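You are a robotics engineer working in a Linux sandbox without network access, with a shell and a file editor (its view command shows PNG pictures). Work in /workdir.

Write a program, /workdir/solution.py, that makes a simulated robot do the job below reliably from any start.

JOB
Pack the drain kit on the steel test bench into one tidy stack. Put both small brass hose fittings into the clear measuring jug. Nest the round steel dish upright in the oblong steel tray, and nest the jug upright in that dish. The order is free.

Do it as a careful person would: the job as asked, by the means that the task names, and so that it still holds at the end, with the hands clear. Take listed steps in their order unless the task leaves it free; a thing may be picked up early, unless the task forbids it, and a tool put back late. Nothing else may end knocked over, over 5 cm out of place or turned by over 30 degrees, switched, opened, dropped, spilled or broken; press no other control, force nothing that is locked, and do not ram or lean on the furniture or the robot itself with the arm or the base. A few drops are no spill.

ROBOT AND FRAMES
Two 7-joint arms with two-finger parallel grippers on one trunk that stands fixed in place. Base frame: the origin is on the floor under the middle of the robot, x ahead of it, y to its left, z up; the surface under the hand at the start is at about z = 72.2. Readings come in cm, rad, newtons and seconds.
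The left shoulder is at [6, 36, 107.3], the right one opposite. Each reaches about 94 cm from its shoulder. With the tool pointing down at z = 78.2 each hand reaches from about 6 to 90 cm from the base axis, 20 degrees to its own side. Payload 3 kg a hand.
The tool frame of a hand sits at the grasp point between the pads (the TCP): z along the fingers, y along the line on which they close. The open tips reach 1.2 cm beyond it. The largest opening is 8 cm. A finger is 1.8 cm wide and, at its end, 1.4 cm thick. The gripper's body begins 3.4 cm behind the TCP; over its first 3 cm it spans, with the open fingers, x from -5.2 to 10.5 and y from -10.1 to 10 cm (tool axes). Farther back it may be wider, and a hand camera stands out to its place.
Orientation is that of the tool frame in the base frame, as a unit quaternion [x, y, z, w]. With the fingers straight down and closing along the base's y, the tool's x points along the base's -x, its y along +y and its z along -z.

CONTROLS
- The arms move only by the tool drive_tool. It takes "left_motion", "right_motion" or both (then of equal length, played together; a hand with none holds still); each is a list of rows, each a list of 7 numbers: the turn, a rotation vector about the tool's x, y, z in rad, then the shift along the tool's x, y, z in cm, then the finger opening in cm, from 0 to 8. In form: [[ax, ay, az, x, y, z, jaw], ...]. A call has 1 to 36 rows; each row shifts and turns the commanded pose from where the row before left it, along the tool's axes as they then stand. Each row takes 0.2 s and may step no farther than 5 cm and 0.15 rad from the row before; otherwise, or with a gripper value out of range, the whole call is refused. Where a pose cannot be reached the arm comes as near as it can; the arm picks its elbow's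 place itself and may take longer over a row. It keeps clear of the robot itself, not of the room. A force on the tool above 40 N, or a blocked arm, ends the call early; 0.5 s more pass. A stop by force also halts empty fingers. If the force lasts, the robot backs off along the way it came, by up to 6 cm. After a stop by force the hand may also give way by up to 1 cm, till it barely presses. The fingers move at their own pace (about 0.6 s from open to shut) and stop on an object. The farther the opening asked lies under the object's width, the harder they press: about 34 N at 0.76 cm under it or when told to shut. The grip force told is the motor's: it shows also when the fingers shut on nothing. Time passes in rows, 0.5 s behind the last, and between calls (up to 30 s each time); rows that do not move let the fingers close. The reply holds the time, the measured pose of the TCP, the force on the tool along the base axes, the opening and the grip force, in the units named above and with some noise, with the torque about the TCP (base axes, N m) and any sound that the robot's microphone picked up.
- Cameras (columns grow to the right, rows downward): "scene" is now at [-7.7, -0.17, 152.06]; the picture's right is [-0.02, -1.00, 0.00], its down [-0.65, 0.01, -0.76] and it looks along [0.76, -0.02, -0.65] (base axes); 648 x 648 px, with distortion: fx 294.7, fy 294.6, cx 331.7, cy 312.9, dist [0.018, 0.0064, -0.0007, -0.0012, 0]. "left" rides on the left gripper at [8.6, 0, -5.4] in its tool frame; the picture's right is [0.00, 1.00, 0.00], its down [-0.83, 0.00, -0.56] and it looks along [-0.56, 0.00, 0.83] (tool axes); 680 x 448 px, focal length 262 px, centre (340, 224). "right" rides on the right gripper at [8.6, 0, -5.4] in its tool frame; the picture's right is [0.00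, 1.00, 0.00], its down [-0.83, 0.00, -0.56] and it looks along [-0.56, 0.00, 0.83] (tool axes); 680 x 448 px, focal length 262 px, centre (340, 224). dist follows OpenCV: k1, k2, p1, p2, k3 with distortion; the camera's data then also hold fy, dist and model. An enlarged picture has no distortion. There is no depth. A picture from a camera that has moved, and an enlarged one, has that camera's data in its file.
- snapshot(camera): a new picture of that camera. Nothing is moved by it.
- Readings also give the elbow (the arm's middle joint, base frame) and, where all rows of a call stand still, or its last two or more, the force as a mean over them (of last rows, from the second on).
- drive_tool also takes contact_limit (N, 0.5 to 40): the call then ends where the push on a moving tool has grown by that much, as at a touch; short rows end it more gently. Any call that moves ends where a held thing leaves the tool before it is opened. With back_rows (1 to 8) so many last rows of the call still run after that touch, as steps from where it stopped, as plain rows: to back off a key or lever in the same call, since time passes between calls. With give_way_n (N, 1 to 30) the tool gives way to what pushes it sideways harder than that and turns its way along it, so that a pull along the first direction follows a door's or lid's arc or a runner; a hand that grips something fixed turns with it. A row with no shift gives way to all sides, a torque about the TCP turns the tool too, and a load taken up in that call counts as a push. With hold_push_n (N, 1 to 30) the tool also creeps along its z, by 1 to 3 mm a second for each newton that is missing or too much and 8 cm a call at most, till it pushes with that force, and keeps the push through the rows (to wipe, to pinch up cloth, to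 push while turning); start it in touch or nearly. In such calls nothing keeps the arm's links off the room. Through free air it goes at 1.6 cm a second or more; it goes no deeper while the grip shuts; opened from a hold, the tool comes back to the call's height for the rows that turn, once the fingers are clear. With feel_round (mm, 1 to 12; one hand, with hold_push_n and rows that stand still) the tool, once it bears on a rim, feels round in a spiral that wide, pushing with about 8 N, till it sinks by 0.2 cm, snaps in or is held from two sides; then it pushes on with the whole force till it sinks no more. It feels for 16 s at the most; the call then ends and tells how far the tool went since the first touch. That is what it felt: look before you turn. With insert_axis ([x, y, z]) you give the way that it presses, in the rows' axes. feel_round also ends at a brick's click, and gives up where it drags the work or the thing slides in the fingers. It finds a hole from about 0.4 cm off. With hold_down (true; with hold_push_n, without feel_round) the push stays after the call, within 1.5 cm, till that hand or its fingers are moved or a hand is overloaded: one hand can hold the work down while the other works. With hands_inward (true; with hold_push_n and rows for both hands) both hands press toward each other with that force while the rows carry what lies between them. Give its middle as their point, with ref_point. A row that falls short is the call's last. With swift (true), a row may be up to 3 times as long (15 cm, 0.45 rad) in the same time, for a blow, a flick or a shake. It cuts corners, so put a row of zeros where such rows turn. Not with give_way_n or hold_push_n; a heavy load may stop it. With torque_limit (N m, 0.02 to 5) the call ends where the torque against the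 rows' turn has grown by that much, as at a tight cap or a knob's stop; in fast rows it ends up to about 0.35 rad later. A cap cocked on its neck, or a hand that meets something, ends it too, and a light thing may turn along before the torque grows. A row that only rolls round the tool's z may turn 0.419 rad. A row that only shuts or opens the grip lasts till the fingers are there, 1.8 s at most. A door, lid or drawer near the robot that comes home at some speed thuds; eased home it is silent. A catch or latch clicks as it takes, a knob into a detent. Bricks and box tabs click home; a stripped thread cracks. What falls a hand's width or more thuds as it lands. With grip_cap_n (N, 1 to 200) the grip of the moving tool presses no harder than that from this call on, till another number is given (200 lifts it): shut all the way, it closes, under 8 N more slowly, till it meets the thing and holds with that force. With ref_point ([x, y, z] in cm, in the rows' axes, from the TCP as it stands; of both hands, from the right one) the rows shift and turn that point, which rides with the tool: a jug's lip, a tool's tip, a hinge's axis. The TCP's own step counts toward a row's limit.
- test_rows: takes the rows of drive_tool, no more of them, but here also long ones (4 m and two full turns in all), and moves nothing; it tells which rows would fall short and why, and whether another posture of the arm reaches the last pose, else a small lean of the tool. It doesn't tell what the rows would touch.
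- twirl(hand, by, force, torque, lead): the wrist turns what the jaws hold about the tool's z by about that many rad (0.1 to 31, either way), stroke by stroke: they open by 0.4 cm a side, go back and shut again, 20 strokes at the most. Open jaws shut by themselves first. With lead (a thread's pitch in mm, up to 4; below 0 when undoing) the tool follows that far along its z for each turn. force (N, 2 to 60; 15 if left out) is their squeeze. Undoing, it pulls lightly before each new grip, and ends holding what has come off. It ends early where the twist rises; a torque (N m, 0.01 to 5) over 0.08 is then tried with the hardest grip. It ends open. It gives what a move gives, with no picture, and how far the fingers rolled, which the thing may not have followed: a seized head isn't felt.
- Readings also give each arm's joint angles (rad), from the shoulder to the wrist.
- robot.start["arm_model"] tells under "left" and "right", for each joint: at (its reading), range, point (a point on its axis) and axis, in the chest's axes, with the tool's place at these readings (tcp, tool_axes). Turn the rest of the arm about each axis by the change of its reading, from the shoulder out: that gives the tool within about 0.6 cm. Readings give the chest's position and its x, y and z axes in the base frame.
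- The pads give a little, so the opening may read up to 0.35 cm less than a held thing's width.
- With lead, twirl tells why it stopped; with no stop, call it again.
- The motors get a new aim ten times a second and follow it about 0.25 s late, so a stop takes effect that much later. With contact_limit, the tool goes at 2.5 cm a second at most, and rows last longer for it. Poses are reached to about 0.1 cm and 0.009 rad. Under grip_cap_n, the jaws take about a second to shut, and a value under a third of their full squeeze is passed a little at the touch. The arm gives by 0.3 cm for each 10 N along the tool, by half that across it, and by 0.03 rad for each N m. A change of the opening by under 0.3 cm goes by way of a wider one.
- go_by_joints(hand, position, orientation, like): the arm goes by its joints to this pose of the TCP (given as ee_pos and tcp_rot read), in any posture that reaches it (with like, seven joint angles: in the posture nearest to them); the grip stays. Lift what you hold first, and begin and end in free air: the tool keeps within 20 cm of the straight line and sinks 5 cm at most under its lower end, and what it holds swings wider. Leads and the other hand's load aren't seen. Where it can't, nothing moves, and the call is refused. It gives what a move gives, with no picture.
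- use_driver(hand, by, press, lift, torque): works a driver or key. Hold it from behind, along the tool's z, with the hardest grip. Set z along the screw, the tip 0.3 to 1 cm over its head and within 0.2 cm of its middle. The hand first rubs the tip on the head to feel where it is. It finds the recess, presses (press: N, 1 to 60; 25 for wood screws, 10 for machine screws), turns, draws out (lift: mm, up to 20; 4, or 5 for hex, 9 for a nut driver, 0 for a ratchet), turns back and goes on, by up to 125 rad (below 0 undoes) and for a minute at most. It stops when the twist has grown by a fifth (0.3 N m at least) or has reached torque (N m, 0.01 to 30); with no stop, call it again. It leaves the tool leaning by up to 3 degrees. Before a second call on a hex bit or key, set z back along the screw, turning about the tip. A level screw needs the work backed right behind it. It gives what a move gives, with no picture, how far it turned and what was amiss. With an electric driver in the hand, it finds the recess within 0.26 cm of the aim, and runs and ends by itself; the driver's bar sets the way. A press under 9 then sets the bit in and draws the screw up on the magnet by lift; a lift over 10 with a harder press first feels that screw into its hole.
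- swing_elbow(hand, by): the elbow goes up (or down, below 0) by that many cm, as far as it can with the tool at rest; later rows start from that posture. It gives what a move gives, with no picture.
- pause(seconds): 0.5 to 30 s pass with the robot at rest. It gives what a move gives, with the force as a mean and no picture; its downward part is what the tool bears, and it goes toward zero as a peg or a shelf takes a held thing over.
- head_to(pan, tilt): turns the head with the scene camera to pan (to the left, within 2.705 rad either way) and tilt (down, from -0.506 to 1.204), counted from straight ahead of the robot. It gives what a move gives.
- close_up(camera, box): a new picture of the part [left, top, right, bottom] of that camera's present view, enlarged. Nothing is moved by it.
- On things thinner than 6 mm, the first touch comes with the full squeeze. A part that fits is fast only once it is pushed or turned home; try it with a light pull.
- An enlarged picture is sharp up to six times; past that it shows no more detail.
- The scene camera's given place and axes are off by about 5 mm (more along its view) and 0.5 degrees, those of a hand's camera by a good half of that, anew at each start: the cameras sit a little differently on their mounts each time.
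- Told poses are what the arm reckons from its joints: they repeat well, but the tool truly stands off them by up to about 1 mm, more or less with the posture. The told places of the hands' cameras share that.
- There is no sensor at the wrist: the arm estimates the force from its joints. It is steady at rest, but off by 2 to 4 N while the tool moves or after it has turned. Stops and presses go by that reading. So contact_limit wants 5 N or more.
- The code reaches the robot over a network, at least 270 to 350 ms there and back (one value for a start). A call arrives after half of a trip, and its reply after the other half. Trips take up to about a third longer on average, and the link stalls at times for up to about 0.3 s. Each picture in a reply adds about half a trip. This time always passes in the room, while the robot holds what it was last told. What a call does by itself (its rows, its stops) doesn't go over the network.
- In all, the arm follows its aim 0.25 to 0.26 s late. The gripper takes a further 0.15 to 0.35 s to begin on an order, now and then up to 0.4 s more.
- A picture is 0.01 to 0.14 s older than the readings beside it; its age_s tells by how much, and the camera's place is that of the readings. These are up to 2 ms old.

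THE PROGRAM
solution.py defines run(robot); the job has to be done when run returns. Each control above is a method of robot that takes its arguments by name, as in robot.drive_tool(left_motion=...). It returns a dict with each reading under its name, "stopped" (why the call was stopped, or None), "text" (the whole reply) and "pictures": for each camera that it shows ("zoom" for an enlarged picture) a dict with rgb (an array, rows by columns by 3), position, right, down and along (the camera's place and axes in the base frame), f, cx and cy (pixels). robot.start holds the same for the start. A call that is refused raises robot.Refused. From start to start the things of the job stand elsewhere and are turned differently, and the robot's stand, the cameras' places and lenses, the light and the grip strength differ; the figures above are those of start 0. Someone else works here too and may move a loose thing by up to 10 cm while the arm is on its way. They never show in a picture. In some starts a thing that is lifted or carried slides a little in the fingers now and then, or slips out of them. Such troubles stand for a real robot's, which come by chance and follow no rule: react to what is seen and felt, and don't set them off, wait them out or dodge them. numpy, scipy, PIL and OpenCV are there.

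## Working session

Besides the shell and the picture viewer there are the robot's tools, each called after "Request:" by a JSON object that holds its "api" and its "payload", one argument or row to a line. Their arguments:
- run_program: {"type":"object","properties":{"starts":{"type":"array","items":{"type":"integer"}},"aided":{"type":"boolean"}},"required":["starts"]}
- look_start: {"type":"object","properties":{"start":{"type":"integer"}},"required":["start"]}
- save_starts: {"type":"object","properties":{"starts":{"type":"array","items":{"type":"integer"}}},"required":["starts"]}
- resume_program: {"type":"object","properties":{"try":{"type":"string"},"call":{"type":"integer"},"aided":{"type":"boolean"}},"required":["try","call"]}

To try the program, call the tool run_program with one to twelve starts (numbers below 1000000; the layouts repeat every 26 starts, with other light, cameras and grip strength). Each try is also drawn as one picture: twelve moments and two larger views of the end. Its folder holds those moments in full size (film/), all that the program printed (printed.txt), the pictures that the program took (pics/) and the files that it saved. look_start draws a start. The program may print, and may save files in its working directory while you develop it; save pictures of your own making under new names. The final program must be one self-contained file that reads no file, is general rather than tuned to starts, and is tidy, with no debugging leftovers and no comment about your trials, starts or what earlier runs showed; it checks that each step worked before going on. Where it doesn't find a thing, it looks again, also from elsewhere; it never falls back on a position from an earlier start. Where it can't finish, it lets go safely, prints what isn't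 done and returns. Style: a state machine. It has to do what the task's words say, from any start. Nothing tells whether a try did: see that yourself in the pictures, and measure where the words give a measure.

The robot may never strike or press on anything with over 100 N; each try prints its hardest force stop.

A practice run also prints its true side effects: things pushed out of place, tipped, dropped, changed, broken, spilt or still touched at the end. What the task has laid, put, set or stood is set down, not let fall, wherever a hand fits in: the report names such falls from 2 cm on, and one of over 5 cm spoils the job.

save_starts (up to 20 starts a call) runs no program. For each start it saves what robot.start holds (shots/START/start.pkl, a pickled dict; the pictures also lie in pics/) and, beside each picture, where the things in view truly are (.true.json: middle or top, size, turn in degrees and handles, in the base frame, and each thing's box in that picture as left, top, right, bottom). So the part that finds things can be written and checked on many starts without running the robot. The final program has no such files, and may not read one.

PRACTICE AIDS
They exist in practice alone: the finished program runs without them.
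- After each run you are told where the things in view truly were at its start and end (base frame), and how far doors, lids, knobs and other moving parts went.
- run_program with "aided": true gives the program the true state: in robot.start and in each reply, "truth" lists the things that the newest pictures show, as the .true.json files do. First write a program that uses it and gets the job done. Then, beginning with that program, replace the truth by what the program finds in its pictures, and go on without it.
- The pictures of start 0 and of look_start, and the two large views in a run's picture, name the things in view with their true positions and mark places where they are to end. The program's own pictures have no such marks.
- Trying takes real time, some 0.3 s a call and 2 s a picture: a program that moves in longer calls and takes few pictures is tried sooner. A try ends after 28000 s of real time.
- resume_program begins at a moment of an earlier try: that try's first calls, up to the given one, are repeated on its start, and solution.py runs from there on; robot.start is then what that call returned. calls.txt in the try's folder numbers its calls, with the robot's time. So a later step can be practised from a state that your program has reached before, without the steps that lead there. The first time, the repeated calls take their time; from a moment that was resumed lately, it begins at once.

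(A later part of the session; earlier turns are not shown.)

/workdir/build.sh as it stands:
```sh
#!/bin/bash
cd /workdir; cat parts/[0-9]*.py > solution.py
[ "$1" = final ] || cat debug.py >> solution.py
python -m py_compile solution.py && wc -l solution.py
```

```bash
cd /workdir && cat parts/1_head.py parts/3_shapes.py
```

```text
"""Pack the drain kit: both brass fittings into the jug, the dish into the tray, the jug into the dish.

Lengths are in cm and angles in degrees unless a name says otherwise; places are in the base frame.
"""
import contextlib
import copy
import heapq
import itertools
from dataclasses import dataclass, replace

import cv2
import numpy as np
from scipy import fft, ndimage
from scipy.spatial import KDTree
from scipy.spatial.transform import Rotation

BENCH_Z = 72.2
UP = np.array([0.0, 0.0, 1.0])
NO_POINTS = np.empty((0, 3))


class Mishap(Exception):
    """A step did not go as planned."""


# ---------------------------------------------------------------- geometry

def turn(axis, degrees):
    return Rotation.from_euler(axis, degrees, degrees=True).as_matrix()


def heading(vector):
    return np.degrees(np.arctan2(vector[1], vector[0]))


def toward(degrees):
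    return turn("z", degrees)[:, 0]


def wrap(degrees):
    return (degrees + 180) % 360 - 180


def length(vectors):
    return np.linalg.norm(vectors, axis=-1)


def ring(radius, z, count=72):
    angles = np.linspace(0, 2 * np.pi, count, endpoint=False)
    return np.stack([radius * np.cos(angles), radius * np.sin(angles), z + 0 * angles], axis=1)


def polyline(corners, spacing):
    """Evenly spaced points along the straight pieces between corners."""
    corners = np.asarray(corners, float)
    run = np.concatenate([[0], np.cumsum(length(np.diff(corners, axis=0)))])
    at = np.linspace(0, run[-1], max(2, int(run[-1] / spacing) + 1))
    return np.stack([np.interp(at, run, column) for column in corners.T], axis=1)


def lattice(*axes):
    return np.array(list(itertools.product(*axes)), float)


def corners(box):
    return lattice(*np.transpose(box))


def filled(box, spacing):
    return lattice(*(np.linspace(low, high, int(np.ceil((high - low) / spacing)) + 1) for low, high in zip(*box)))


class Pose:
    """A place p and an orientation R; pose @ other chains poses or moves points."""

    def __init__(self, p=(0, 0, 0), R=np.eye(3)):
        self.p, self.R = np.array(p, float), np.array(R, float)

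    def __matmul__(self, other):
        if isinstance(other, Pose):
            return Pose(self.p + self.R @ other.p, self.R @ other.R)
        return self.p + np.asarray(other, float) @ self.R.T

    def inverse(self):
        return Pose(-self.p @ self.R, self.R.T)

    def shifted(self, by):
        return Pose(self.p + by, self.R)

    def turned(self, rotvec):
        return Pose(self.p, Rotation.from_rotvec(rotvec).as_matrix() @ self.R)

    def backed(self, distance):
        """The pose drawn back along its own z."""
        return self.shifted(-distance * self.R[:, 2])

    def rotvec_to(self, other):
        return Rotation.from_matrix(other.R @ self.R.T).as_rotvec()

    def blend(self, other, share):
        return self.turned(share * self.rotvec_to(other)).shifted(share * (other.p - self.p))

    def levelled(self):
        axis = np.cross(self.R[:, 2], UP)
        return self.turned(axis * np.radians(self.tilt) / max(length(axis), 1e-9))

    @property
    def yaw(self):
        return heading(self.levelled().R[:, 0])

    @property
    def height(self):
        return self.p[2] - BENCH_Z

    @property
    def tilt(self):
        return np.degrees(np.arccos(np.clip(self.R[2, 2], -1, 1)))


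def apart(one, other):
    return length((one.p - other.p)[:2])


def spun(degrees):
    return Pose(R=turn("z", degrees))


def standing(xy, yaw=0.0, height=0.0):
    return Pose([xy[0], xy[1], BENCH_Z + height], turn("z", yaw))


def pointing(yaw, pitch=0.0, roll=0.0):
    """Tool axes: fingers down, camera behind them as seen along yaw; pitch leans the tips ahead, roll to the left."""
    return turn("z", yaw) @ turn("y", -pitch) @ turn("x", roll) @ np.diag([-1.0, 1.0, -1.0])


# ---------------------------------------------------------------- the hand and its grips

def finger_boxes(jaw):
    right = np.array([[[-0.9, 0, -1.0], [0.9, 1.5, 1.2]], [[-0.9, 0, -3.6], [0.9, 2.6, -1.0]]]) + [0, jaw / 2, 0]
    return np.concatenate([right, np.sort(right * [1, -1, 1], axis=1)])


def hand_boxes(jaw):
    """The hand as boxes in the tool frame, each by its low and its high corner."""
    return np.concatenate([finger_boxes(jaw), [[[-2.4, -10.2, -7], [2.4, 10.2, -3.5]],
                                               [[-3.1, -10.2, -11], [3.1, 10.2, -7]],
                                               [[-5.2, -1.7, -8.1], [0, 1.7, -4.3]],
                                               [[0, -1.6, -9], [10.4, 1.6, -4.8]],
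                                               [[-4.5, -4.5, -30], [4.5, 4.5, -11]],
                                               [[-4, 0, -15.5], [4, 9, -11]]]])


def lowest_point(tool, jaw):
    return (tool @ np.vstack([corners(box) for box in hand_boxes(jaw)]))[:, 2].min()


@dataclass
class Grip:
    """A pose of the tool, the opening with which it goes in there, and how awkward that is."""
    tool: Pose
    jaw: float
    cost: float


def pinches(radius, z, flare, easy_lean):
    """Grips on a wall that crosses +x: with the camera on either side, and leaning along the wall by steps."""
    return [Grip(Pose([radius, 0, z + 0.02 * abs(lean)], pointing(90 * side, 0, flare * side) @ turn("y", lean)),
                 3.0, (lean / easy_lean) ** 2)
            for side in (1, -1) for lean in (0, -12, 12, -24, 24)]


def clasps():
    """Grips round a small thing, best from straight above.

    In tight corners the hand leans, rolls, goes off centre or stops short.
    """
    plain = lattice(range(-40, 31, 10), [0], [0], [0])
    cornered = lattice((35, -50, -60), (0, -12, 12), (0, -1.4, 1.4), (0.4, 1.1))
    grips = []
    for lean, roll, aside, short in np.vstack([plain, cornered]):
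        tool, jaw = Pose(R=pointing(90, lean, roll)), 5.2 + 2 * abs(aside)
        place = [aside, -short * np.sign(lean), max(1.8, 0.55 - lowest_point(tool, jaw))]
        cost = 3.5 * (lean != 0) + min((lean / 35) ** 2, 2.0) + abs(roll) / 10 + abs(aside) / 2 + 2 * short ** 2
        grips.append(Grip(tool.shifted(place), jaw, cost))
    return grips


# ---------------------------------------------------------------- what the things look like

def with_tangents(points, closed=True):
    ahead = np.roll(points, -1, axis=0) - np.roll(points, 1, axis=0) if closed else np.gradient(points, axis=0)
    return np.hstack([points, ahead / length(ahead)[:, None]])


def segment(start, end, spacing):
    return with_tangents(polyline([start, end], spacing), closed=False)


def rounded_rectangle(half_x, half_y, radius, z):
    arc = ring(radius, z, 32)
    bends = np.vstack([arc[np.arange(8 * k, 8 * k + 9) % 32] + [sx * (half_x - radius), sy * (half_y - radius), 0]
                       for k, (sx, sy) in enumerate([(1, 1), (-1, 1), (-1, -1), (1, -1)])])
    return polyline(np.vstack([bends, bends[:1]]), 0.5)[:-1]


def hoop(radius, along, count=48):
    """A ring about the x axis."""
    return ring(radius, along, count)[:, [2, 0, 1]]


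class Shape:
    """A kind of thing, about the middle of its foot."""
    levels = ()                    # level, sharp edges: rows of a point and its tangent
    yaws = (0,)                    # the turns that a search has to try
    skin = NO_POINTS               # points all over its surface
    grips = ()                     # ways to hold it
    sides = ()                     # the turns about its axis at which those grips fit, each with a cost
    sag = 0.0                      # how far it droops from a pinch
    seat = 0.0                     # the height at which it takes what is put into it
    held_gap, let_go = (0.06, 1.3), 2.2
    good_share = 0.35

    @property
    def reach(self):
        return length(self.skin[:, :2]).max()

    def sagging(self, hold):
        """A tool pose in the thing's frame as it becomes when the thing droops from the fingers."""
        return hold.turned(np.radians(self.sag) * toward(heading(hold.p) + 90))

    def cues(self):
        """What a search goes by: rows at one height, the chart's field there, and the multiple of their direction."""
        return [(level, Chart.edges, 2) for level in self.levels]

    def edges(self, eye):
        """The edges that show from a place given in the thing's own frame."""
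        return np.vstack(self.levels)


class Pads(Shape):
    """The outline of the dark finger pads in the tool frame, as the hand's own camera sees it."""

    def __init__(self, jaw):
        path = np.array([[0.96, 0.2, 0.9], [0.96, 0.9, 0.9], [0.96, 0.9, -0.5], [-0.96, 0.9, -0.5], [-0.96, 0.2, -0.5]])
        paths = [(path + [0, jaw / 2, 0]) * [1, side, 1] for side in (1, -1)]
        self.levels = (np.vstack([segment(a, b, 0.1)[1:-1] for path in paths for a, b in zip(path, path[1:])]),)


class Bench(Shape):
    """The bench top and the motor bolted to it, about the middle of the front edge; x points to the wall."""
    depth, half_width = 57.0, 76.0
    motor = Pose([14.1, -24.8, 11.2], turn("z", 14))
    yaws, good_share = range(-70, 71, 2), 0.15

    def __init__(self):
        outline = lattice((0, self.depth), (-self.half_width, self.half_width), [0])[[0, 2, 3, 1, 0]]
        self.levels = (np.vstack([segment(a, b, 1.5) for a, b in zip(outline, outline[1:])]),)
        body = [hoop(11 if along < 3 else 10.5, along) for along in np.arange(0, 35, 1.5)]
        face = [hoop(radius, 0) for radius in (3, 5, 7, 9)]
        lugs = [hoop(1.6, along, 8) + middle for along in (0, 1.5, 3) for middle in hoop(11.2, 0, 8)[1::2]]
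        shaft = [hoop(radius, along, 8) for along in range(-5, 0) for radius in (0.6, 1.4)]
        terminals = filled([[6, 9.5, -4.8], [17.5, 17, 5.5]], 1.5)
        feet = filled([[4.5, -11, -11], [24, 11, -9.5]], 1.5)
        lifting_eye = filled([[12, -0.5, 11], [17, 0.5, 14]], 1.5)
        cable = polyline([[17.5, 13, 0.5], [23, 13, 0.5], [44, 11, 10]], 1.0)
        self.motor_parts = [self.motor @ np.vstack(part)
                            for part in (body + face, lugs, shaft, terminals, feet, lifting_eye, cable)]
        self.skin = np.vstack(self.motor_parts)
        back, side = [[58, -80, 0], [58, 99, 30]], [[-40, 99, 0], [58, 99, 70]]
        wall_boxes = [[50, -80, 30], [50, 99, 70]]
        self.walls = np.vstack([filled(wall, 4) for wall in (back, wall_boxes, side)])

    def motor_at(self, pose):
        return [pose @ part for part in self.motor_parts]

    def cues(self):
        body = self.motor @ np.vstack([lattice(range(6, 28, 3), range(-6, 7, 3), [3]),
                                       lattice((9, 12, 15), (9, 12), [3])])
        return [(self.levels[0], Chart.warming, 1), (with_tangents(body), Chart.coldness, 0)]

    def edges(self, eye):
        flange = [with_tangents(self.motor @ hoop(radius, along))
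                  for radius, along in ((10.5, 0.8), (7.0, 0.2)) if (self.motor.inverse() @ eye)[0] < -8]
        return np.vstack([*self.levels, *flange])


class Tray(Shape):
    """x is across the tray, y along it."""
    height, seat, good_share = 3.44, 2.3, 0.45
    yaws = range(0, 180, 5)

    def __init__(self):
        rim = rounded_rectangle(6.5, 8.97, 1.4, self.height)
        self.levels = (with_tangents(rim),)
        self.skin = np.vstack([rim, rim[::2] * [1, 1, 0.5], rim[::2] * [1, 1, 0]])

    def cues(self):
        return super().cues() + [(with_tangents(rounded_rectangle(6.1, 8.6, 1.2, 0.6))[::2], Chart.edges, 2)]


class Dish(Shape):
    height, radius, seat, sag, let_go = 4.2, 7.5, 1.4, 7.5, 1.6

    def __init__(self):
        self.levels = (with_tangents(ring(self.radius, 4.15, 144)), with_tangents(ring(6.32, 1.25, 72)))
        self.flank = with_tangents(ring(6.5, 1.22, 216))
        self.skin = np.vstack([ring(self.radius, self.height), ring(6.9, 2.6, 48), ring(6.4, 0.9, 36), ring(4, 0, 18)])
        self.grips, self.sides = pinches(6.9, 3.1, 13, easy_lean=14), [(side, 0) for side in range(0, 360, 15)]

    def past_rim(self, edges, eye):
        """How far outside the rim the lines of sight to these edges pass."""
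        sight = eye - edges[:, :3]
        crossing = edges[:, :2] + sight[:, :2] * (self.height - edges[:, 2:3]) / np.maximum(sight[:, 2:], 0.1)
        return length(crossing) - self.radius

    def edges(self, eye):
        """From as low down as the camera of the hand that holds the dish, the foot of the near wall shows too."""
        (rim, floor), flank = self.levels, self.flank
        facing = (eye[2] < 11.5) & ((eye - flank[:, :3]) * flank[:, :3] @ [1, 1, 0] > 2 * (eye[2] - flank[:, 2]))
        return np.vstack([rim, floor[self.past_rim(floor, eye) < -0.6],
                          flank[facing & (self.past_rim(flank, eye) > 0.3)]])


class Jug(Shape):
    """x points to the handle, -x to the spout."""
    height, radius, foot_radius, seat, good_share = 14.5, 5.95, 4.9, 10.3, 0.3
    yaws = range(0, 360, 10)

    def __init__(self):
        rim = ring(6.0 + 1.2 * np.exp(-(np.linspace(-180, 180, 90, endpoint=False) / 15) ** 2), self.height, 90)
        handle = [np.array([[6.2, y, 13.1], [8.9, y, 13.1], [9.9, y, 11.5], [9.3, y, 4.0]]) for y in (-0.95, 0.95)]
        self.levels = (with_tangents(rim), with_tangents(ring(4.95, 0.3, 48)),
                       np.vstack([segment(*edge[:2], 0.3) for edge in handle]))
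        self.skin = np.vstack([rim, *(ring(self.foot_radius + 0.075 * z, z, 24) for z in range(0, 14, 2)),
                               *(polyline(edge, 0.8) for edge in handle)])
        self.grips = pinches(5.6, 12.25, 4, easy_lean=11)
        self.sides = [(sign * side, ((side - 85) / 45) ** 2) for sign in (1, -1) for side in range(45, 136, 15)]

    @staticmethod
    def weight_with(brass):
        """Where the weight bears with the fittings' middle at that point; the handle adds to it."""
        return 0.8 * brass + [0.4, 0, 0]

    def edges(self, eye):
        flare = (self.radius - self.foot_radius) / self.height
        graze = (self.foot_radius + flare * eye[2]) / max(length(eye[:2]), 1e-6)
        if graze > 0.98:
            return np.vstack(self.levels)
        rim, foot, handle = self.levels
        sides = [toward(heading(eye) + sign * np.degrees(np.arccos(graze))) for sign in (-1, 1)]
        flanks = [segment(*((self.foot_radius + flare * z) * side + z * UP for z in (0.8, 11.5)), 0.5)
                  for side in sides]
        return np.vstack([rim, foot[foot[:, :2] @ eye[:2] > 0], handle, *flanks])


class Fitting(Shape):
    """A hexagon with a flat toward x, under a threaded end with a bore."""
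    yaws = range(0, 60, 5)
    skin = np.vstack([ring(1.9, 0, 8), ring(1.9, 1.7, 8), ring(1.4, 3.5, 8)])
    grips = clasps()
    from_above = min(grips, key=lambda grip: grip.cost)
    sides = [(side, 3 * np.sin(np.radians(3 * side)) ** 2) for side in range(0, 360, 10)]
    held_gap, let_go = (1.5, 4.7), 4.2

    def __init__(self, across_flats, hexagon_z, height, thread, bore):
        self.height, self.thread = height, thread
        nooks = ring(across_flats / np.sqrt(3), 0, 12)[1::2]
        flats = np.vstack([segment(a, b, 0.15)[1:-1] for a, b in zip(nooks, np.roll(nooks, -1, axis=0))])
        lower, upper = (flats + [0, 0, z, 0, 0, 0] for z in hexagon_z)
        self.levels = (lower, upper, with_tangents(ring(thread, height, 30)), with_tangents(ring(bore, height, 30)))

    def edges(self, eye):
        lower, upper, *rings = self.levels
        facing = (np.cross(lower[:, 3:], UP) * (eye - lower[:, :3])).sum(axis=1) > 0
        behind = upper[:, :2] @ eye[:2] < -0.75 * length(upper[:, :2]) * length(eye[:2])
        return np.vstack([lower[facing], upper[~behind], *rings])


BENCH, TRAY, DISH, JUG = Bench(), Tray(), Dish(), Jug()
UNION, NIPPLE = Fitting(3.4, (0.05, 1.55), 3.0, 1.35, 0.92), Fitting(3.0, (1.15, 2.2), 3.6, 1.0, 0.72)
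```

```bash
cd /workdir && cat parts/7_scene.py parts/5_arm.py
```

```text
# ---------------------------------------------------------------- keeping track of the things

def on_bench(pose):
    return pose.tilt < 5 and pose.height < 1.0


class Scene:
    """What is known of the bench and the things on it, and the looking that keeps it up to date."""
    FITTING_WIDTH = 2.3

    def __init__(self, link, arms):
        self.link, self.arms = link, arms
        self.bench, self.clutter = None, NO_POINTS
        self.overview = None             # a picture of the bench from the head
        self.tray, self.dish, self.jug = Thing("tray", TRAY), Thing("dish", DISH), Thing("jug", JUG)
        self.vessels = [self.jug, self.dish, self.tray]
        self.loose_fittings = []
        self.doubtful = []               # lesser patches of brass, which may be fittings as well
        self.lookalikes = []             # places where a close look showed no fitting
        self.brass_middle = np.zeros(3)  # the middle of the fittings in the jug, in its frame

    def room(self, near=(), without=(), unsure=()):
        things = [thing for thing in self.vessels + self.loose_fittings if thing.pose and thing not in without]
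        return Room(self.bench, self.arms, self.clutter, [thing for thing in things if thing in near],
                    [thing for thing in things if thing not in near], unsure)

    def stacked_with(self, thing):
        return [thing] + [other for other in self.vessels if other is not thing and apart(other.pose, thing.pose) < 5]

    def view(self, picture, camera):
        """A picture with the robot's own arms masked out."""
        view = next((arm.own_view(picture) for arm in self.arms if arm.side == camera), None) or View(picture)
        for arm in self.arms:
            fingers = [arm.pose @ corners(box) for box in finger_boxes(arm.gap)]
            view = view.without(*(fingers if arm.side == camera else arm.solids()))
        return view

    def snapshot(self, camera):
        return self.view(self.link.call("snapshot", camera=camera)["pictures"][camera], camera)

    def close_up(self, arm, thing, margin=2.5):
        box = arm.box_around(np.vstack([thing.skin + offset for offset in ring(margin, 0, 6)]))
        if box is None:
            return self.snapshot(arm.side)
        return self.view(self.link.call("close_up", camera=arm.side, box=box)["pictures"]["zoom"], arm.side)

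    def uncovered(self, view, thing):
        """The view without what may hide a vessel: the motor, and for the tray also the dish."""
        covers = [self.dish.skin] if thing is self.tray and self.dish.pose else []
        return view.without(*BENCH.motor_at(self.bench), *covers)

    def find_bench(self, overview, views):
        self.overview, views = overview, [overview, *views]
        guess = search(BENCH, views, Chart(standing((0, 0)), (-20, -140), (160, 160), 1.0), 1, 1.0)[0]
        return self.settle_bench(guess, views)

    def settle_bench(self, guess, views):
        """Refines the bench's pose; tells whether the pictures bear it out."""
        matches = {slide: fit(BENCH, guess @ Pose([0, slide, 0]), views, (2, 3, 0.1, 0.1, 0.1, 2), (2.5, 1.5, 1, 0.7))
                   for slide in (-8, -4, 0, 4, 8)}
        best = matches[max(matches, key=lambda slide: matches[slide].share - 0.005 * abs(slide))]
        self.bench = standing(best.pose.p, best.pose.yaw)
        return best.share > BENCH.good_share

    def in_dish(self, pose):
        return bool(self.dish.pose and apart(pose, self.dish.pose) < DISH.radius - 2)

    def resting(self, place, yaw=0.0):
        """The pose of a fitting that stands at that place: on the bench, or in the dish."""
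        return standing(place, yaw, self.dish.seat.height if self.in_dish(Pose(place)) else 0.0)

    def expected(self, thing):
        """Where a vessel is likely to be: where it was, or settled into the vessel under it."""
        if thing.pose is None:
            return []
        if thing is self.jug and self.in_dish(thing.pose):
            within = self.dish.pose.inverse() @ thing.pose
            return [self.dish.pose @ Pose([*within.p[:2], DISH.seat], turn("z", within.yaw))]
        if thing is self.dish and self.tray.pose and apart(thing.pose, self.tray.pose) < 5:
            slipped = [self.tray.pose @ Pose([1.8 * side, 0, 1.35], turn("y", -14 * side)) for side in (1, -1)]
            return [thing.pose, *slipped, *(self.tray.seat @ Pose(R=turn("x", rocked)) for rocked in (0, -7, 7))]
        return [thing.pose]

    def match(self, thing, view, guesses):
        """The best fit from any of these guesses; what nearly stands on the bench is taken to stand there.

        The dish may also lie at any slant, if that fits clearly better.
        """
        tries = [(guess, ON_BENCH if on_bench(guess) else SEATED, 0.0) for guess in guesses]
        tries += [(guess, LOOSE, 0.05) for guess in guesses if thing is self.dish]
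        best = max(((fit(thing.shape, guess, [view], spread, reaches), handicap)
                    for guess, spread, handicap in tries for reaches in (WIDE, NARROW)),
                   key=lambda entry: entry[0].score - entry[1])[0]
        if on_bench(best.pose):
            best = fit(thing.shape, standing(best.pose.p, best.pose.yaw), [view], ON_BENCH, NARROW)
            best.pose = standing(best.pose.p, best.pose.yaw)
        return best

    def search_near(self, thing, view, distance):
        heights = {0.0} if on_bench(thing.pose) else {0.0, min(thing.pose.height, 4.0)}
        half = np.full(2, distance + thing.shape.reach)
        charts = [Chart(standing(thing.pose.p, 0, height), -half, half, 0.3) for height in heights]
        return [pose for chart in charts for pose in search(thing.shape, [view], chart, 3, 0.4)]

    def confirm(self, arm, thing, afresh=False):
        """Looks closely where a vessel should be; tells whether it is there, and takes over its pose if so."""
        view = self.uncovered(self.close_up(arm, thing), thing)
        match = self.match(thing, view, self.expected(thing) + (self.search_near(thing, view, 3) if afresh else []))
        faint = thing is self.jug and self.in_dish(match.pose) and not on_bench(match.pose)
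        found = match.share > thing.shape.good_share * (0.65 if faint else 1) and match.seen > 0.2
        if found:
            thing.pose = match.pose
        return found

    def pick_out(self, thing, candidates):
        """Has the arms look closely at their likeliest candidates for a vessel until one holds up."""
        known = thing.pose
        for arm, match in sorted(candidates, key=lambda candidate: -candidate[1].score)[:3]:
            thing.pose = match.pose
            if self.confirm(arm, thing, afresh=True):
                return
        thing.pose = known
        raise Mishap(f"the {thing.name} is not to be seen")

    def glance(self, arm, thing):
        return self.confirm_fitting(arm, thing) if thing in self.loose_fittings else self.confirm(arm, thing)

    def look(self, arm, thing):
        """Finds a thing where it should be or somewhere around there."""
        if self.glance(arm, thing):
            return
        if thing in self.loose_fittings:
            self.lookalikes.append(thing.pose)
            raise Mishap("no fitting shows there from close by")
        view = self.uncovered(self.snapshot(arm.side), thing)
        self.pick_out(thing, [(arm, self.match(thing, view, [guess])) for guess in self.search_near(thing, view, 14)])

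    @staticmethod
    def fit_in_hand(arm, thing, hold, view):
        """A vessel may have drooped, swung about the pads or slid down since it was held so."""
        def merit(match):
            found = match.pose.inverse() @ arm.pose
            return match.share - 0.25 * length(hold.rotvec_to(found)) - 0.03 * length(found.p - hold.p)

        changes = np.vstack([lattice([0], (0, -2, 2, -6, 6, -12, 12), (0, 0.7, 1.4)),
                             lattice((-2, 2, -5, 5), [0], [0])])
        holds = [hold.shifted(slide * UP) @ Pose(R=turn("xy", (droop, swing))) for droop, swing, slide in changes]
        best = max((fit(thing.shape, arm.pose @ held.inverse(), [view], IN_HAND, CLOSE, held.p) for held in holds),
                   key=merit)
        if best.share < 0.75 * thing.shape.good_share:
            raise Mishap(f"the {thing.name} does not hang in the hand as it should")
        thing.pose = best.pose

    def look_in_hand(self, arm, thing, hold):
        thing.pose = arm.pose @ hold.inverse()
        self.fit_in_hand(arm, thing, hold, self.close_up(arm, thing))
        risen = (thing.pose @ hold.p - arm.pose.p) @ UP
        thing.pose = thing.pose.shifted(-max(0, risen - 0.3) * UP)

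    def perch_for(self, arm, hold):
        """The tool pose that sets the held dish level on the middle of the tray, both measured in one picture."""
        view = self.snapshot(arm.side)
        self.fit_in_hand(arm, self.dish, hold, view)
        tray = fit(TRAY, self.tray.pose, [view.without(self.dish.skin)], ON_BENCH, CLOSE)
        if tray.share < 0.35:
            raise Mishap("the tray does not show under the dish")
        return Pose(tray.pose.p + TRAY.seat * UP, self.dish.pose.levelled().R) @ self.dish.pose.inverse() @ arm.pose

    def brass(self, view, chart):
        """The place and the width of each patch of brass outside the jug that might be a fitting."""
        inside = JUG.foot_radius + 2 * self.jug.pose.height
        return [(Thing("fitting", UNION, self.resting(place)), width)
                for place, width in brass_spots(view, chart, self.bench)
                if width > 1.4 and apart(Pose(place), self.jug.pose) > inside]

    def letdowns(self, spot):
        return sum(apart(spot.pose, place) < 3 for place in self.lookalikes)

    def outline_fitting(self, arm, spot):
        """The best fit of either fitting's outline to a patch of brass, and which of them that is."""
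        view, chart = self.close_up(arm, spot), Chart(spot.pose, (-3.5, -3.5), (3.5, 3.5), 0.08)
        return max(((fit(shape, guess, [view], reaches=(0.3, 0.2, 0.12)), shape) for shape in (UNION, NIPPLE)
                    for guess in search(shape, [view], chart, 2, 0.15)), key=lambda entry: entry[0].score)

    def confirm_fitting(self, arm, fitting):
        """Takes the nearest brass that has a fitting's outline or, as when it lies on its side, at least its width.

        A camera that is low down shows no useful outline, and tells the distance only roughly.
        """
        view, others = self.snapshot(arm.side), [other for other in self.loose_fittings if other is not fitting]
        spots = self.brass(view, Chart(Pose(fitting.pose.p), (-15, -15), (15, 15), 0.12))
        for spot, width in sorted(spots, key=lambda entry: apart(entry[0].pose, fitting.pose))[:3]:
            place = spot.pose.p
            if any(apart(spot.pose, other.pose) < 2.5 for other in others):
                continue
            if view.steepness(place + 1.6 * UP) > 0.47:
                match, shape = self.outline_fitting(arm, spot)
                if match.score > shape.good_share and apart(match.pose, spot.pose) < 1.8:
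                    fitting.shape, fitting.pose = shape, self.resting(match.pose.p, match.pose.yaw)
                    return True
            else:
                sight = toward(heading(place - view.eye))
                place = place - np.clip((place - fitting.pose.p) @ sight, -1, 1) * sight
            if width > self.FITTING_WIDTH:
                fitting.pose = self.resting(place, fitting.pose.yaw)
                return True
        return False

    def look_into_jug(self, arm):
        """Tells how many fittings show on the jug's floor, and notes where they lie."""
        chart = Chart(Pose(self.jug.pose.p), (-6, -6), (6, 6), 0.1)
        inside = length(chart.points - self.jug.pose.p) < 6
        brass = brass_cells(self.snapshot(arm.side), chart, self.bench, 2.0)[0] & inside
        brass = ndimage.binary_fill_holes(ndimage.binary_opening(brass, iterations=2))
        count = int(np.digitize(brass.sum() * chart.cell ** 2, (3, 12.5)))
        if count:
            self.brass_middle = self.jug.pose.levelled().inverse() @ chart.points[brass].mean(axis=0)
        return count

    def sort_brass(self, views):
        """Tells the plain fittings on the bench from the doubtful patches."""
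        chart = Chart(self.bench, (-2, -BENCH.half_width), (BENCH.depth - 6, BENCH.half_width), 0.15)
        self.loose_fittings, self.doubtful = [], []
        spots = [entry for view in views for entry in self.brass(view, chart)]
        for spot, width in sorted(spots, key=lambda entry: -entry[1]):
            wide, letdowns = width > self.FITTING_WIDTH, self.letdowns(spot)
            new = all(apart(spot.pose, other.pose) > 3 for other in self.loose_fittings + self.doubtful)
            if new and (wide or letdowns < 2):
                (self.loose_fittings if wide and not letdowns else self.doubtful).append(spot)
        self.doubtful.sort(key=self.letdowns)

    def survey(self):
        """Finds everything anew with both hands' cameras."""
        views = {arm: self.snapshot(arm.side) for arm in self.arms}
        if not self.settle_bench(self.bench, list(views.values())):
            self.bench = None
            raise Mishap("the bench is not where it seemed to be")
        chart = Chart(self.bench, (-8, -84), (65, 84), 0.4)
        for thing in (self.dish, self.tray, self.jug):
            clear = {arm: self.uncovered(view, thing) for arm, view in views.items()}
            guesses = self.expected(thing) + search(thing.shape, clear.values(), chart, 4)
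            self.pick_out(thing, [max(((arm, self.match(thing, view, [guess])) for arm, view in clear.items()),
                                      key=lambda candidate: candidate[1].score) for guess in guesses])
        self.sort_brass(views.values())
        covers = [self.jug.skin, *BENCH.motor_at(self.bench)]
        self.overview = self.overview.without(*covers)
        self.clutter = find_clutter([view.without(*covers) for view in views.values()], self.overview, self.bench)
        self.discount(self.bench @ BENCH.skin, *(thing.skin for thing in self.vessels + self.loose_fittings))

    def discount(self, *skins):
        """What shows on or over a known thing is no clutter."""
        self.clutter = self.clutter[KDTree(np.vstack(skins)[:, :2]).query(self.clutter[:, :2])[0] > 2]

    def take_up_doubtful(self):
        self.loose_fittings.append(self.doubtful.pop(0))
        self.discount(self.loose_fittings[-1].skin)


# ---------------------------------------------------------------- the robot

class Chain:
    """The joints of one arm."""

    def __init__(self, start, side):
        model = start["arm_model"][side]
        chest = Pose(start["chest position"], np.transpose(start["chest axes"]))
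        self.rest, self.limits = np.array(model["at"]), np.array(model["range"])
        self.points, self.axes = chest @ model["point"], model["axis"] @ chest.R.T
        self.tool = chest @ Pose(model["tcp"], np.transpose(model["tool_axes"]))
        self.shoulder, self.mirror = self.points[0], np.sign(self.axes[0, 2])

    def forward(self, angles):
        """For rows of joint angles: the joints' places and axes, and the tool's place and orientation."""
        p, R = np.zeros((len(angles), 3)), np.tile(np.eye(3), (len(angles), 1, 1))
        places, axes = [], []
        for point, axis, change in zip(self.points, self.axes, (angles - self.rest).T):
            places.append(p + R @ point)
            axes.append(R @ axis)
            R = Rotation.from_rotvec(axes[-1] * change[:, None]).as_matrix() @ R
            p = places[-1] - R @ point
        return np.stack(places, axis=1), np.stack(axes, axis=1), p + R @ self.tool.p, R @ self.tool.R

    def forearm(self, angles):
        """For rows of joint angles: points along the core of the forearm, which bends out to the side at the wrist."""
        joints, axes, _, _ = self.forward(angles)
        elbow, wrist, housing = joints[:, 3], joints[:, 5], joints[:, 5] + 8 * self.mirror * axes[:, 5]
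        return np.stack([*np.linspace(elbow, wrist, 6), (3 * housing + elbow) / 4, housing], axis=1)

    def nearer(self, poses, angles, wish=np.zeros(7)):
        """Rows of joint angles, each a step nearer to its pose by about the change wished for; and their misses."""
        places, frames = np.array([pose.p for pose in poses]), np.array([pose.R for pose in poses])
        joints, axes, p, R = self.forward(angles)
        miss = np.hstack([places - p, 30 * Rotation.from_matrix(frames @ R.transpose(0, 2, 1)).as_rotvec()])
        effect = np.concatenate([np.cross(axes, p[:, None] - joints), 30 * axes], axis=2).transpose(0, 2, 1)
        pull = np.linalg.solve(effect @ effect.transpose(0, 2, 1) + 10 * np.eye(6),
                               miss[..., None] - effect @ wish[..., None])
        step = wish + (effect.transpose(0, 2, 1) @ pull)[..., 0]
        return angles + step / np.maximum(1, length(step)[:, None] / 0.5), miss

    def sways(self, angles, way):
        """How far the elbow strays to the side at each pose of a way, when the joints follow it by the least change."""
        rows = [angles[None]]
        for pose in way:
            rows.append(self.nearer([pose], self.nearer([pose], rows[-1])[0])[0])
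        joints = self.forward(np.vstack(rows[1:]))[0] - self.shoulder
        aside = np.cross(joints[:, 5], UP)
        return np.abs((joints[:, 3] * aside).sum(axis=1)) / length(aside)

    def solve(self, poses, angles):
        """Joint angles near the given ones for each pose, and each posture's strain (infinite where out of reach)."""
        low, high = self.limits.T
        middle = (low + high) / 2
        for rounds_left in range(40, 0, -1):
            angles, miss = self.nearer(poses, angles, -angles * [0, 0, 0.5, 0, 0.15, 0, 0] * (rounds_left > 6))
            angles[:, 6] = middle[6] + np.radians(wrap(np.degrees(angles[:, 6] - middle[6])))
            angles[:, :6] = np.clip(angles[:, :6], low[:6], high[:6])
        spare = np.minimum(np.minimum(angles - low, high - angles).min(axis=1), angles[:, 3] - 0.5)
        strain = (np.maximum(0, 0.6 - spare) / 0.3) ** 2 + angles[:, 2] ** 2 + 0.3 * angles[:, 4] ** 2
        return angles, np.where((length(miss) < 0.1) & (spare > 0.1), strain, np.inf)

    def postures(self, poses):
        """The easiest elbow-up posture for each pose; for a tool that lies low the forearm may roll either way."""
        rolls = (0, -2, 2) if min(pose.tilt for pose in poses) < 138 else (0,)
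        seeds = np.array([[np.radians(heading(pose.p - self.shoulder)) * self.mirror, 0.3, 0, 1.7,
                           roll * (pose.tilt < 138), 1.0, -0.8] for roll in rolls for pose in poses])
        angles, strain = self.solve(list(poses) * len(rolls), seeds)
        best = strain.reshape(len(rolls), -1).argmin(axis=0) * len(poses) + np.arange(len(poses))
        return angles[best], strain[best]


class Link:
    """Passes calls on to the robot and keeps the latest readings."""

    def __init__(self, robot):
        self.robot, self.readings = robot, dict(robot.start)

    def call(self, control, **arguments):
        try:
            reply = getattr(self.robot, control)(**arguments)
        except self.robot.Refused as refusal:
            raise Mishap(f"{control} was refused: {refusal}") from refusal
        self.readings.update(reply)
        return reply


class Arm:
    STEP, TURN, ROWS, SWAY = 4.5, 0.13, 36, 12.0
    CAMERA = (8.6, 0, -5.4)
    GENTLY = {"step": 1.0, "contact_limit": 15}
    HOMES = {"left": (30, 47, 112), "right": (20, -62, 112)}

    def __init__(self, link, side):
        self.link, self.side = link, side
        self.chain = Chain(link.readings, side)
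        self.first_view, self.first_pose = View(link.readings["pictures"][side]), self.pose
        self.mount_error = self.find_mount_error()
        self.jaw = 8.0
        self.home = Pose(self.HOMES[side], pointing(0))
        self.home_angles = self.chain.postures([self.home])[0][0]
        self.base = Pose(self.chain.shoulder)
        self.column = polyline([self.chain.shoulder - 33 * UP, self.chain.shoulder], 2)
        self.parked = polyline([*self.chain.forward(self.home_angles[None])[0][0], self.home.p], 2)

    def reading(self, name):
        return np.array(self.link.readings[f"{self.side}_{name}"], float)

    @property
    def pose(self):
        return Pose(self.reading("ee_pos"), Rotation.from_quat(self.reading("tcp_rot")).as_matrix())

    @property
    def angles(self):
        return self.reading("joint angles")

    @property
    def gap(self):
        return float(self.reading("finger_gap"))

    def find_mount_error(self):
        """The camera sits a little off its told place: by as much as it sees the hand's own pads off theirs."""
        best = max((fit(Pads(self.gap), self.pose @ Pose(guess), [self.first_view], AS_TOLD, (0.4, 0.25, 0.15, 0.1))
                    for guess in lattice(*3 * [(-0.3, 0.3)])), key=lambda match: match.share)
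        return self.pose.inverse() @ best.pose if best.share > 0.6 else Pose()

    def own_view(self, picture):
        return View(picture).moved(self.pose @ self.mount_error.inverse() @ self.pose.inverse())

    def box_around(self, points):
        """The part of the hand camera's present picture that holds these points, or None if they hardly show."""
        points = self.first_pose @ self.pose.inverse() @ points
        pixels = np.clip(self.first_view.project(points), 0, self.first_view.grey.shape[::-1])
        low, high = pixels.min(axis=0), pixels.max(axis=0)
        return None if (high - low).min() < 20 else [int(edge) for edge in (*low, *high)]

    def solids(self):
        """The arm as it stands, as convex solids."""
        joints = self.chain.forward(self.angles[None])[0][0]
        ball = np.vstack([ring(7.5 * np.cos(a), 7.5 * np.sin(a), 8) for a in (-1.1, -0.4, 0.4, 1.1)])
        return ([self.pose @ corners(box) for box in hand_boxes(self.gap)]
                + [np.vstack([a + ball, b + ball]) for a, b in zip(joints[1:], joints[2:])])

    def drive(self, rows, **options):
        motion = {f"{self.side}_motion": np.array(rows, float).tolist()}
        stopped = self.link.call("drive_tool", **motion, **options)["stopped"]
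        if stopped:
            raise Mishap(f"the {self.side} arm stopped: {stopped}")

    def steps_to(self, waypoints, step, turn):
        """Poses from the present one straight on to each waypoint, at most step cm and turn rad apart."""
        poses = [self.pose]
        for goal in waypoints:
            here = poses[-1]
            count = int(max(length(goal.p - here.p) / step, length(here.rotvec_to(goal)) / turn)) + 1
            poses += [here.blend(goal, (k + 1) / count) for k in range(count)]
        return poses

    def rows_along(self, poses):
        return np.array([[*here.rotvec_to(there) @ here.R, *(there.p - here.p) @ here.R, self.jaw]
                         for here, there in zip(poses, poses[1:])]).tolist()

    def can_follow(self, way, onward=()):
        """Asks the robot whether the arm gets along a way and then to some onward poses."""
        way = [way[k] for k in np.unique(np.linspace(0, len(way) - 1, self.ROWS - len(onward)).astype(int))]
        rows = self.rows_along([self.pose, *way, *onward])
        return "fall short" not in self.link.call("test_rows", **{f"{self.side}_motion": rows})["text"]

    def move(self, *waypoints, step=STEP, **options):
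        poses = self.steps_to(waypoints, step, min(self.TURN, 0.05 * step))
        for first in range(0, len(poses) - 1, self.ROWS):
            part = poses[first:first + self.ROWS + 1]
            self.drive(self.rows_along(part), **options)
            if length(self.pose.p - part[-1].p) > 0.8 or length(self.pose.rotvec_to(part[-1])) > 0.07:
                raise Mishap(f"the {self.side} arm fell short")

    def glide(self, way, **options):
        """Along a long way. The elbow drifts to the side on it, so it is raised again before it strays far."""
        while way:
            strays = self.chain.sways(self.angles, way) > self.SWAY
            count = max(3, strays.argmax()) if strays.any() else len(way)
            self.move(*way[:count], **options)
            way = way[count:]
            if self.chain.sways(self.angles, [self.pose])[0] > self.SWAY / 2:
                self.link.call("swing_elbow", hand=self.side, by=30)

    def swing(self, goal):
        """Through free air by the joints, into the elbow-up posture."""
        self.link.call("go_by_joints", hand=self.side, position=goal.p.tolist(),
                       orientation=Rotation.from_matrix(goal.R).as_quat().tolist(),
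                       like=self.chain.postures([goal])[0][0].tolist())

    def set_jaw(self, opening):
        self.jaw = min(8.0, opening)
        self.drive([[0, 0, 0, 0, 0, 0, self.jaw]])

    def touch_down(self, depth, relief):
        """Sinks by small steps until the hand bears relief newtons less; tells whether it did within that depth."""
        still, borne = [0, 0, 0, 0, 0, 0, self.jaw], []
        for _ in range(int(depth / 0.12)):
            self.drive([[0, 0, 0, *(-0.12 * UP @ self.pose.R), self.jaw], still, still, still])
            borne.append(self.reading("mean force")[2])
            if borne[-1] > np.median(borne[-6:]) + relief:
                return True
        return False
```

```bash
cd /workdir && ./build.sh
```

```text
1934 solution.py
```

Request:
{"api": "run_program", "payload": {
  "starts": [109,106,108],
  "aided": true
}}

```text
start 109: the program ran to its end; ended at 564 s after 258 calls; force stops 0; side effects: none; picture: runs/043_start109/film.png
truly, at the start (base frame, cm): brass hose nipple middle [57.5, -26.4, 73.9], turned 133.0 degrees; jug top [57.0, -4.3, 72.6], turned -90.0 degrees; brass hose union middle [50.6, 14.9, 73.7], turned 129.0 degrees; steel parts dish middle [81.3, 39.2, 74.3], turned -55.0 degrees; drip tray top [65.5, 14.0, 72.6], turned 73.0 degrees; measuring jug middle [57.0, -5.8, 79.4], turned -90.0 degrees; parts dish top [81.3, 39.2, 73.6], turned -55.0 degrees; motor shaft middle [57.8, -39.4, 83.5], turned to 0.0 degrees (shut 0.0, open 360.0); black spray gun middle [75.3, -10.9, 73.8], turned -80.0 degrees
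truly, at the end (base frame, cm): brass hose nipple middle [64.6, 12.5, 78.1], turned -165.0 degrees; jug top [65.6, 14.1, 76.3], turned -88.0 degrees; brass hose union middle [65.8, 15.8, 77.9], turned 22.0 degrees; steel parts dish middle [65.6, 14.1, 76.6], turned -64.0 degrees; drip tray top [65.5, 14.0, 72.6], turned 73.0 degrees; measuring jug middle [65.7, 12.6, 83.2], turned -88.0 degrees; parts dish top [65.6, 14.1, 75.9], turned -64.0 degrees
truly, parts that move: motor shaft turns from 0 (shut) to 360 (open) degrees: 0 at the start, 0 to 0 on the way, 0 at the end; drive isolator turns from 0 (shut) to 90 (open) degrees: 0 at the start, 0 to 0 on the way, 0 at the end
lift: the left arm stopped: stopped in row 9 (left hand): the held thing left the tool; the commanded pose is 
carry: the left arm stopped: stopped in row 9 (left hand): the held thing left the tool; the commanded pose is
The drain kit is packed.

start 106: the program ran to its end; ended at 432 s after 208 calls; force stops 0; side effects: none; picture: runs/043_start106/film.png
truly, at the start (base frame, cm): brass hose nipple middle [66.0, -37.1, 73.9], turned -134.0 degrees; jug top [67.2, -7.2, 72.6], turned 177.0 degrees; brass hose union middle [62.7, 14.7, 73.7], turned 87.0 degrees; steel parts dish middle [66.9, 31.7, 74.3], turned -16.0 degrees; drip tray top [91.5, 21.9, 72.6], turned 175.0 degrees; measuring jug middle [65.7, -7.1, 79.4], turned 177.0 degrees; parts dish top [66.9, 31.7, 73.6], turned -16.0 degrees; motor shaft middle [67.8, -39.4, 83.5], turned to 0.0 degrees (shut 0.0, open 360.0); black spray gun middle [85.3, -9.7, 73.8], turned -80.0 degrees
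truly, at the end (base frame, cm): brass hose nipple middle [90.2, 22.5, 78.1], turned -175.0 degrees; jug top [91.6, 22.2, 76.3], turned -142.0 degrees; brass hose union middle [93.4, 20.4, 77.8], turned -159.0 degrees; steel parts dish middle [91.5, 21.9, 76.6], turned 152.0 degrees; drip tray top [91.5, 21.9, 72.6], turned 175.0 degrees; measuring jug middle [90.4, 21.3, 83.2], turned -142.0 degrees; parts dish top [91.5, 21.9, 75.9], turned 152.0 degrees
truly, parts that move: motor shaft turns from 0 (shut) to 360 (open) degrees: 0 at the start, 0 to 0 on the way, 0 at the end; drive isolator turns from 0 (shut) to 90 (open) degrees: 0 at the start, 0 to 0 on the way, 0 at the end
carry: the right arm stopped: stopped in row 14 (right hand): the held thing left the tool; the commanded pose
The drain kit is packed.

start 108: the program ran to its end; ended at 375 s after 164 calls; force stops 0; side effects: none; picture: runs/043_start108/film.png
truly, at the start (base frame, cm): brass hose nipple middle [71.0, -39.3, 73.9], turned -87.0 degrees; jug top [62.3, -27.2, 72.6], turned 86.0 degrees; brass hose union middle [62.0, -4.8, 73.7], turned -90.0 degrees; steel parts dish middle [86.8, 26.9, 74.3], turned -5.0 degrees; drip tray top [90.4, 3.3, 72.6], turned 51.0 degrees; measuring jug middle [62.4, -25.8, 79.4], turned 86.0 degrees; parts dish top [86.8, 26.9, 73.6], turned -5.0 degrees; motor shaft middle [67.8, -54.4, 83.5], turned to 0.0 degrees (shut 0.0, open 360.0)
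truly, at the end (base frame, cm): brass hose nipple middle [89.6, 2.0, 78.1], turned -98.0 degrees; jug top [90.2, 3.7, 76.3], turned -62.0 degrees; brass hose union middle [90.7, 5.3, 77.8], turned 18.0 degrees; steel parts dish middle [90.4, 3.3, 76.6], turned -38.0 degrees; drip tray top [90.4, 3.3, 72.6], turned 51.0 degrees; measuring jug middle [90.8, 2.3, 83.2], turned -62.0 degrees; parts dish top [90.4, 3.3, 75.9], turned -38.0 degrees
truly, parts that move: motor shaft turns from 0 (shut) to 360 (open) degrees: 0 at the start, 0 to 0 on the way, 0 at the end; drive isolator turns from 0 (shut) to 90 (open) degrees: 0 at the start, 0 to 0 on the way, 0 at the end
The drain kit is packed.
```

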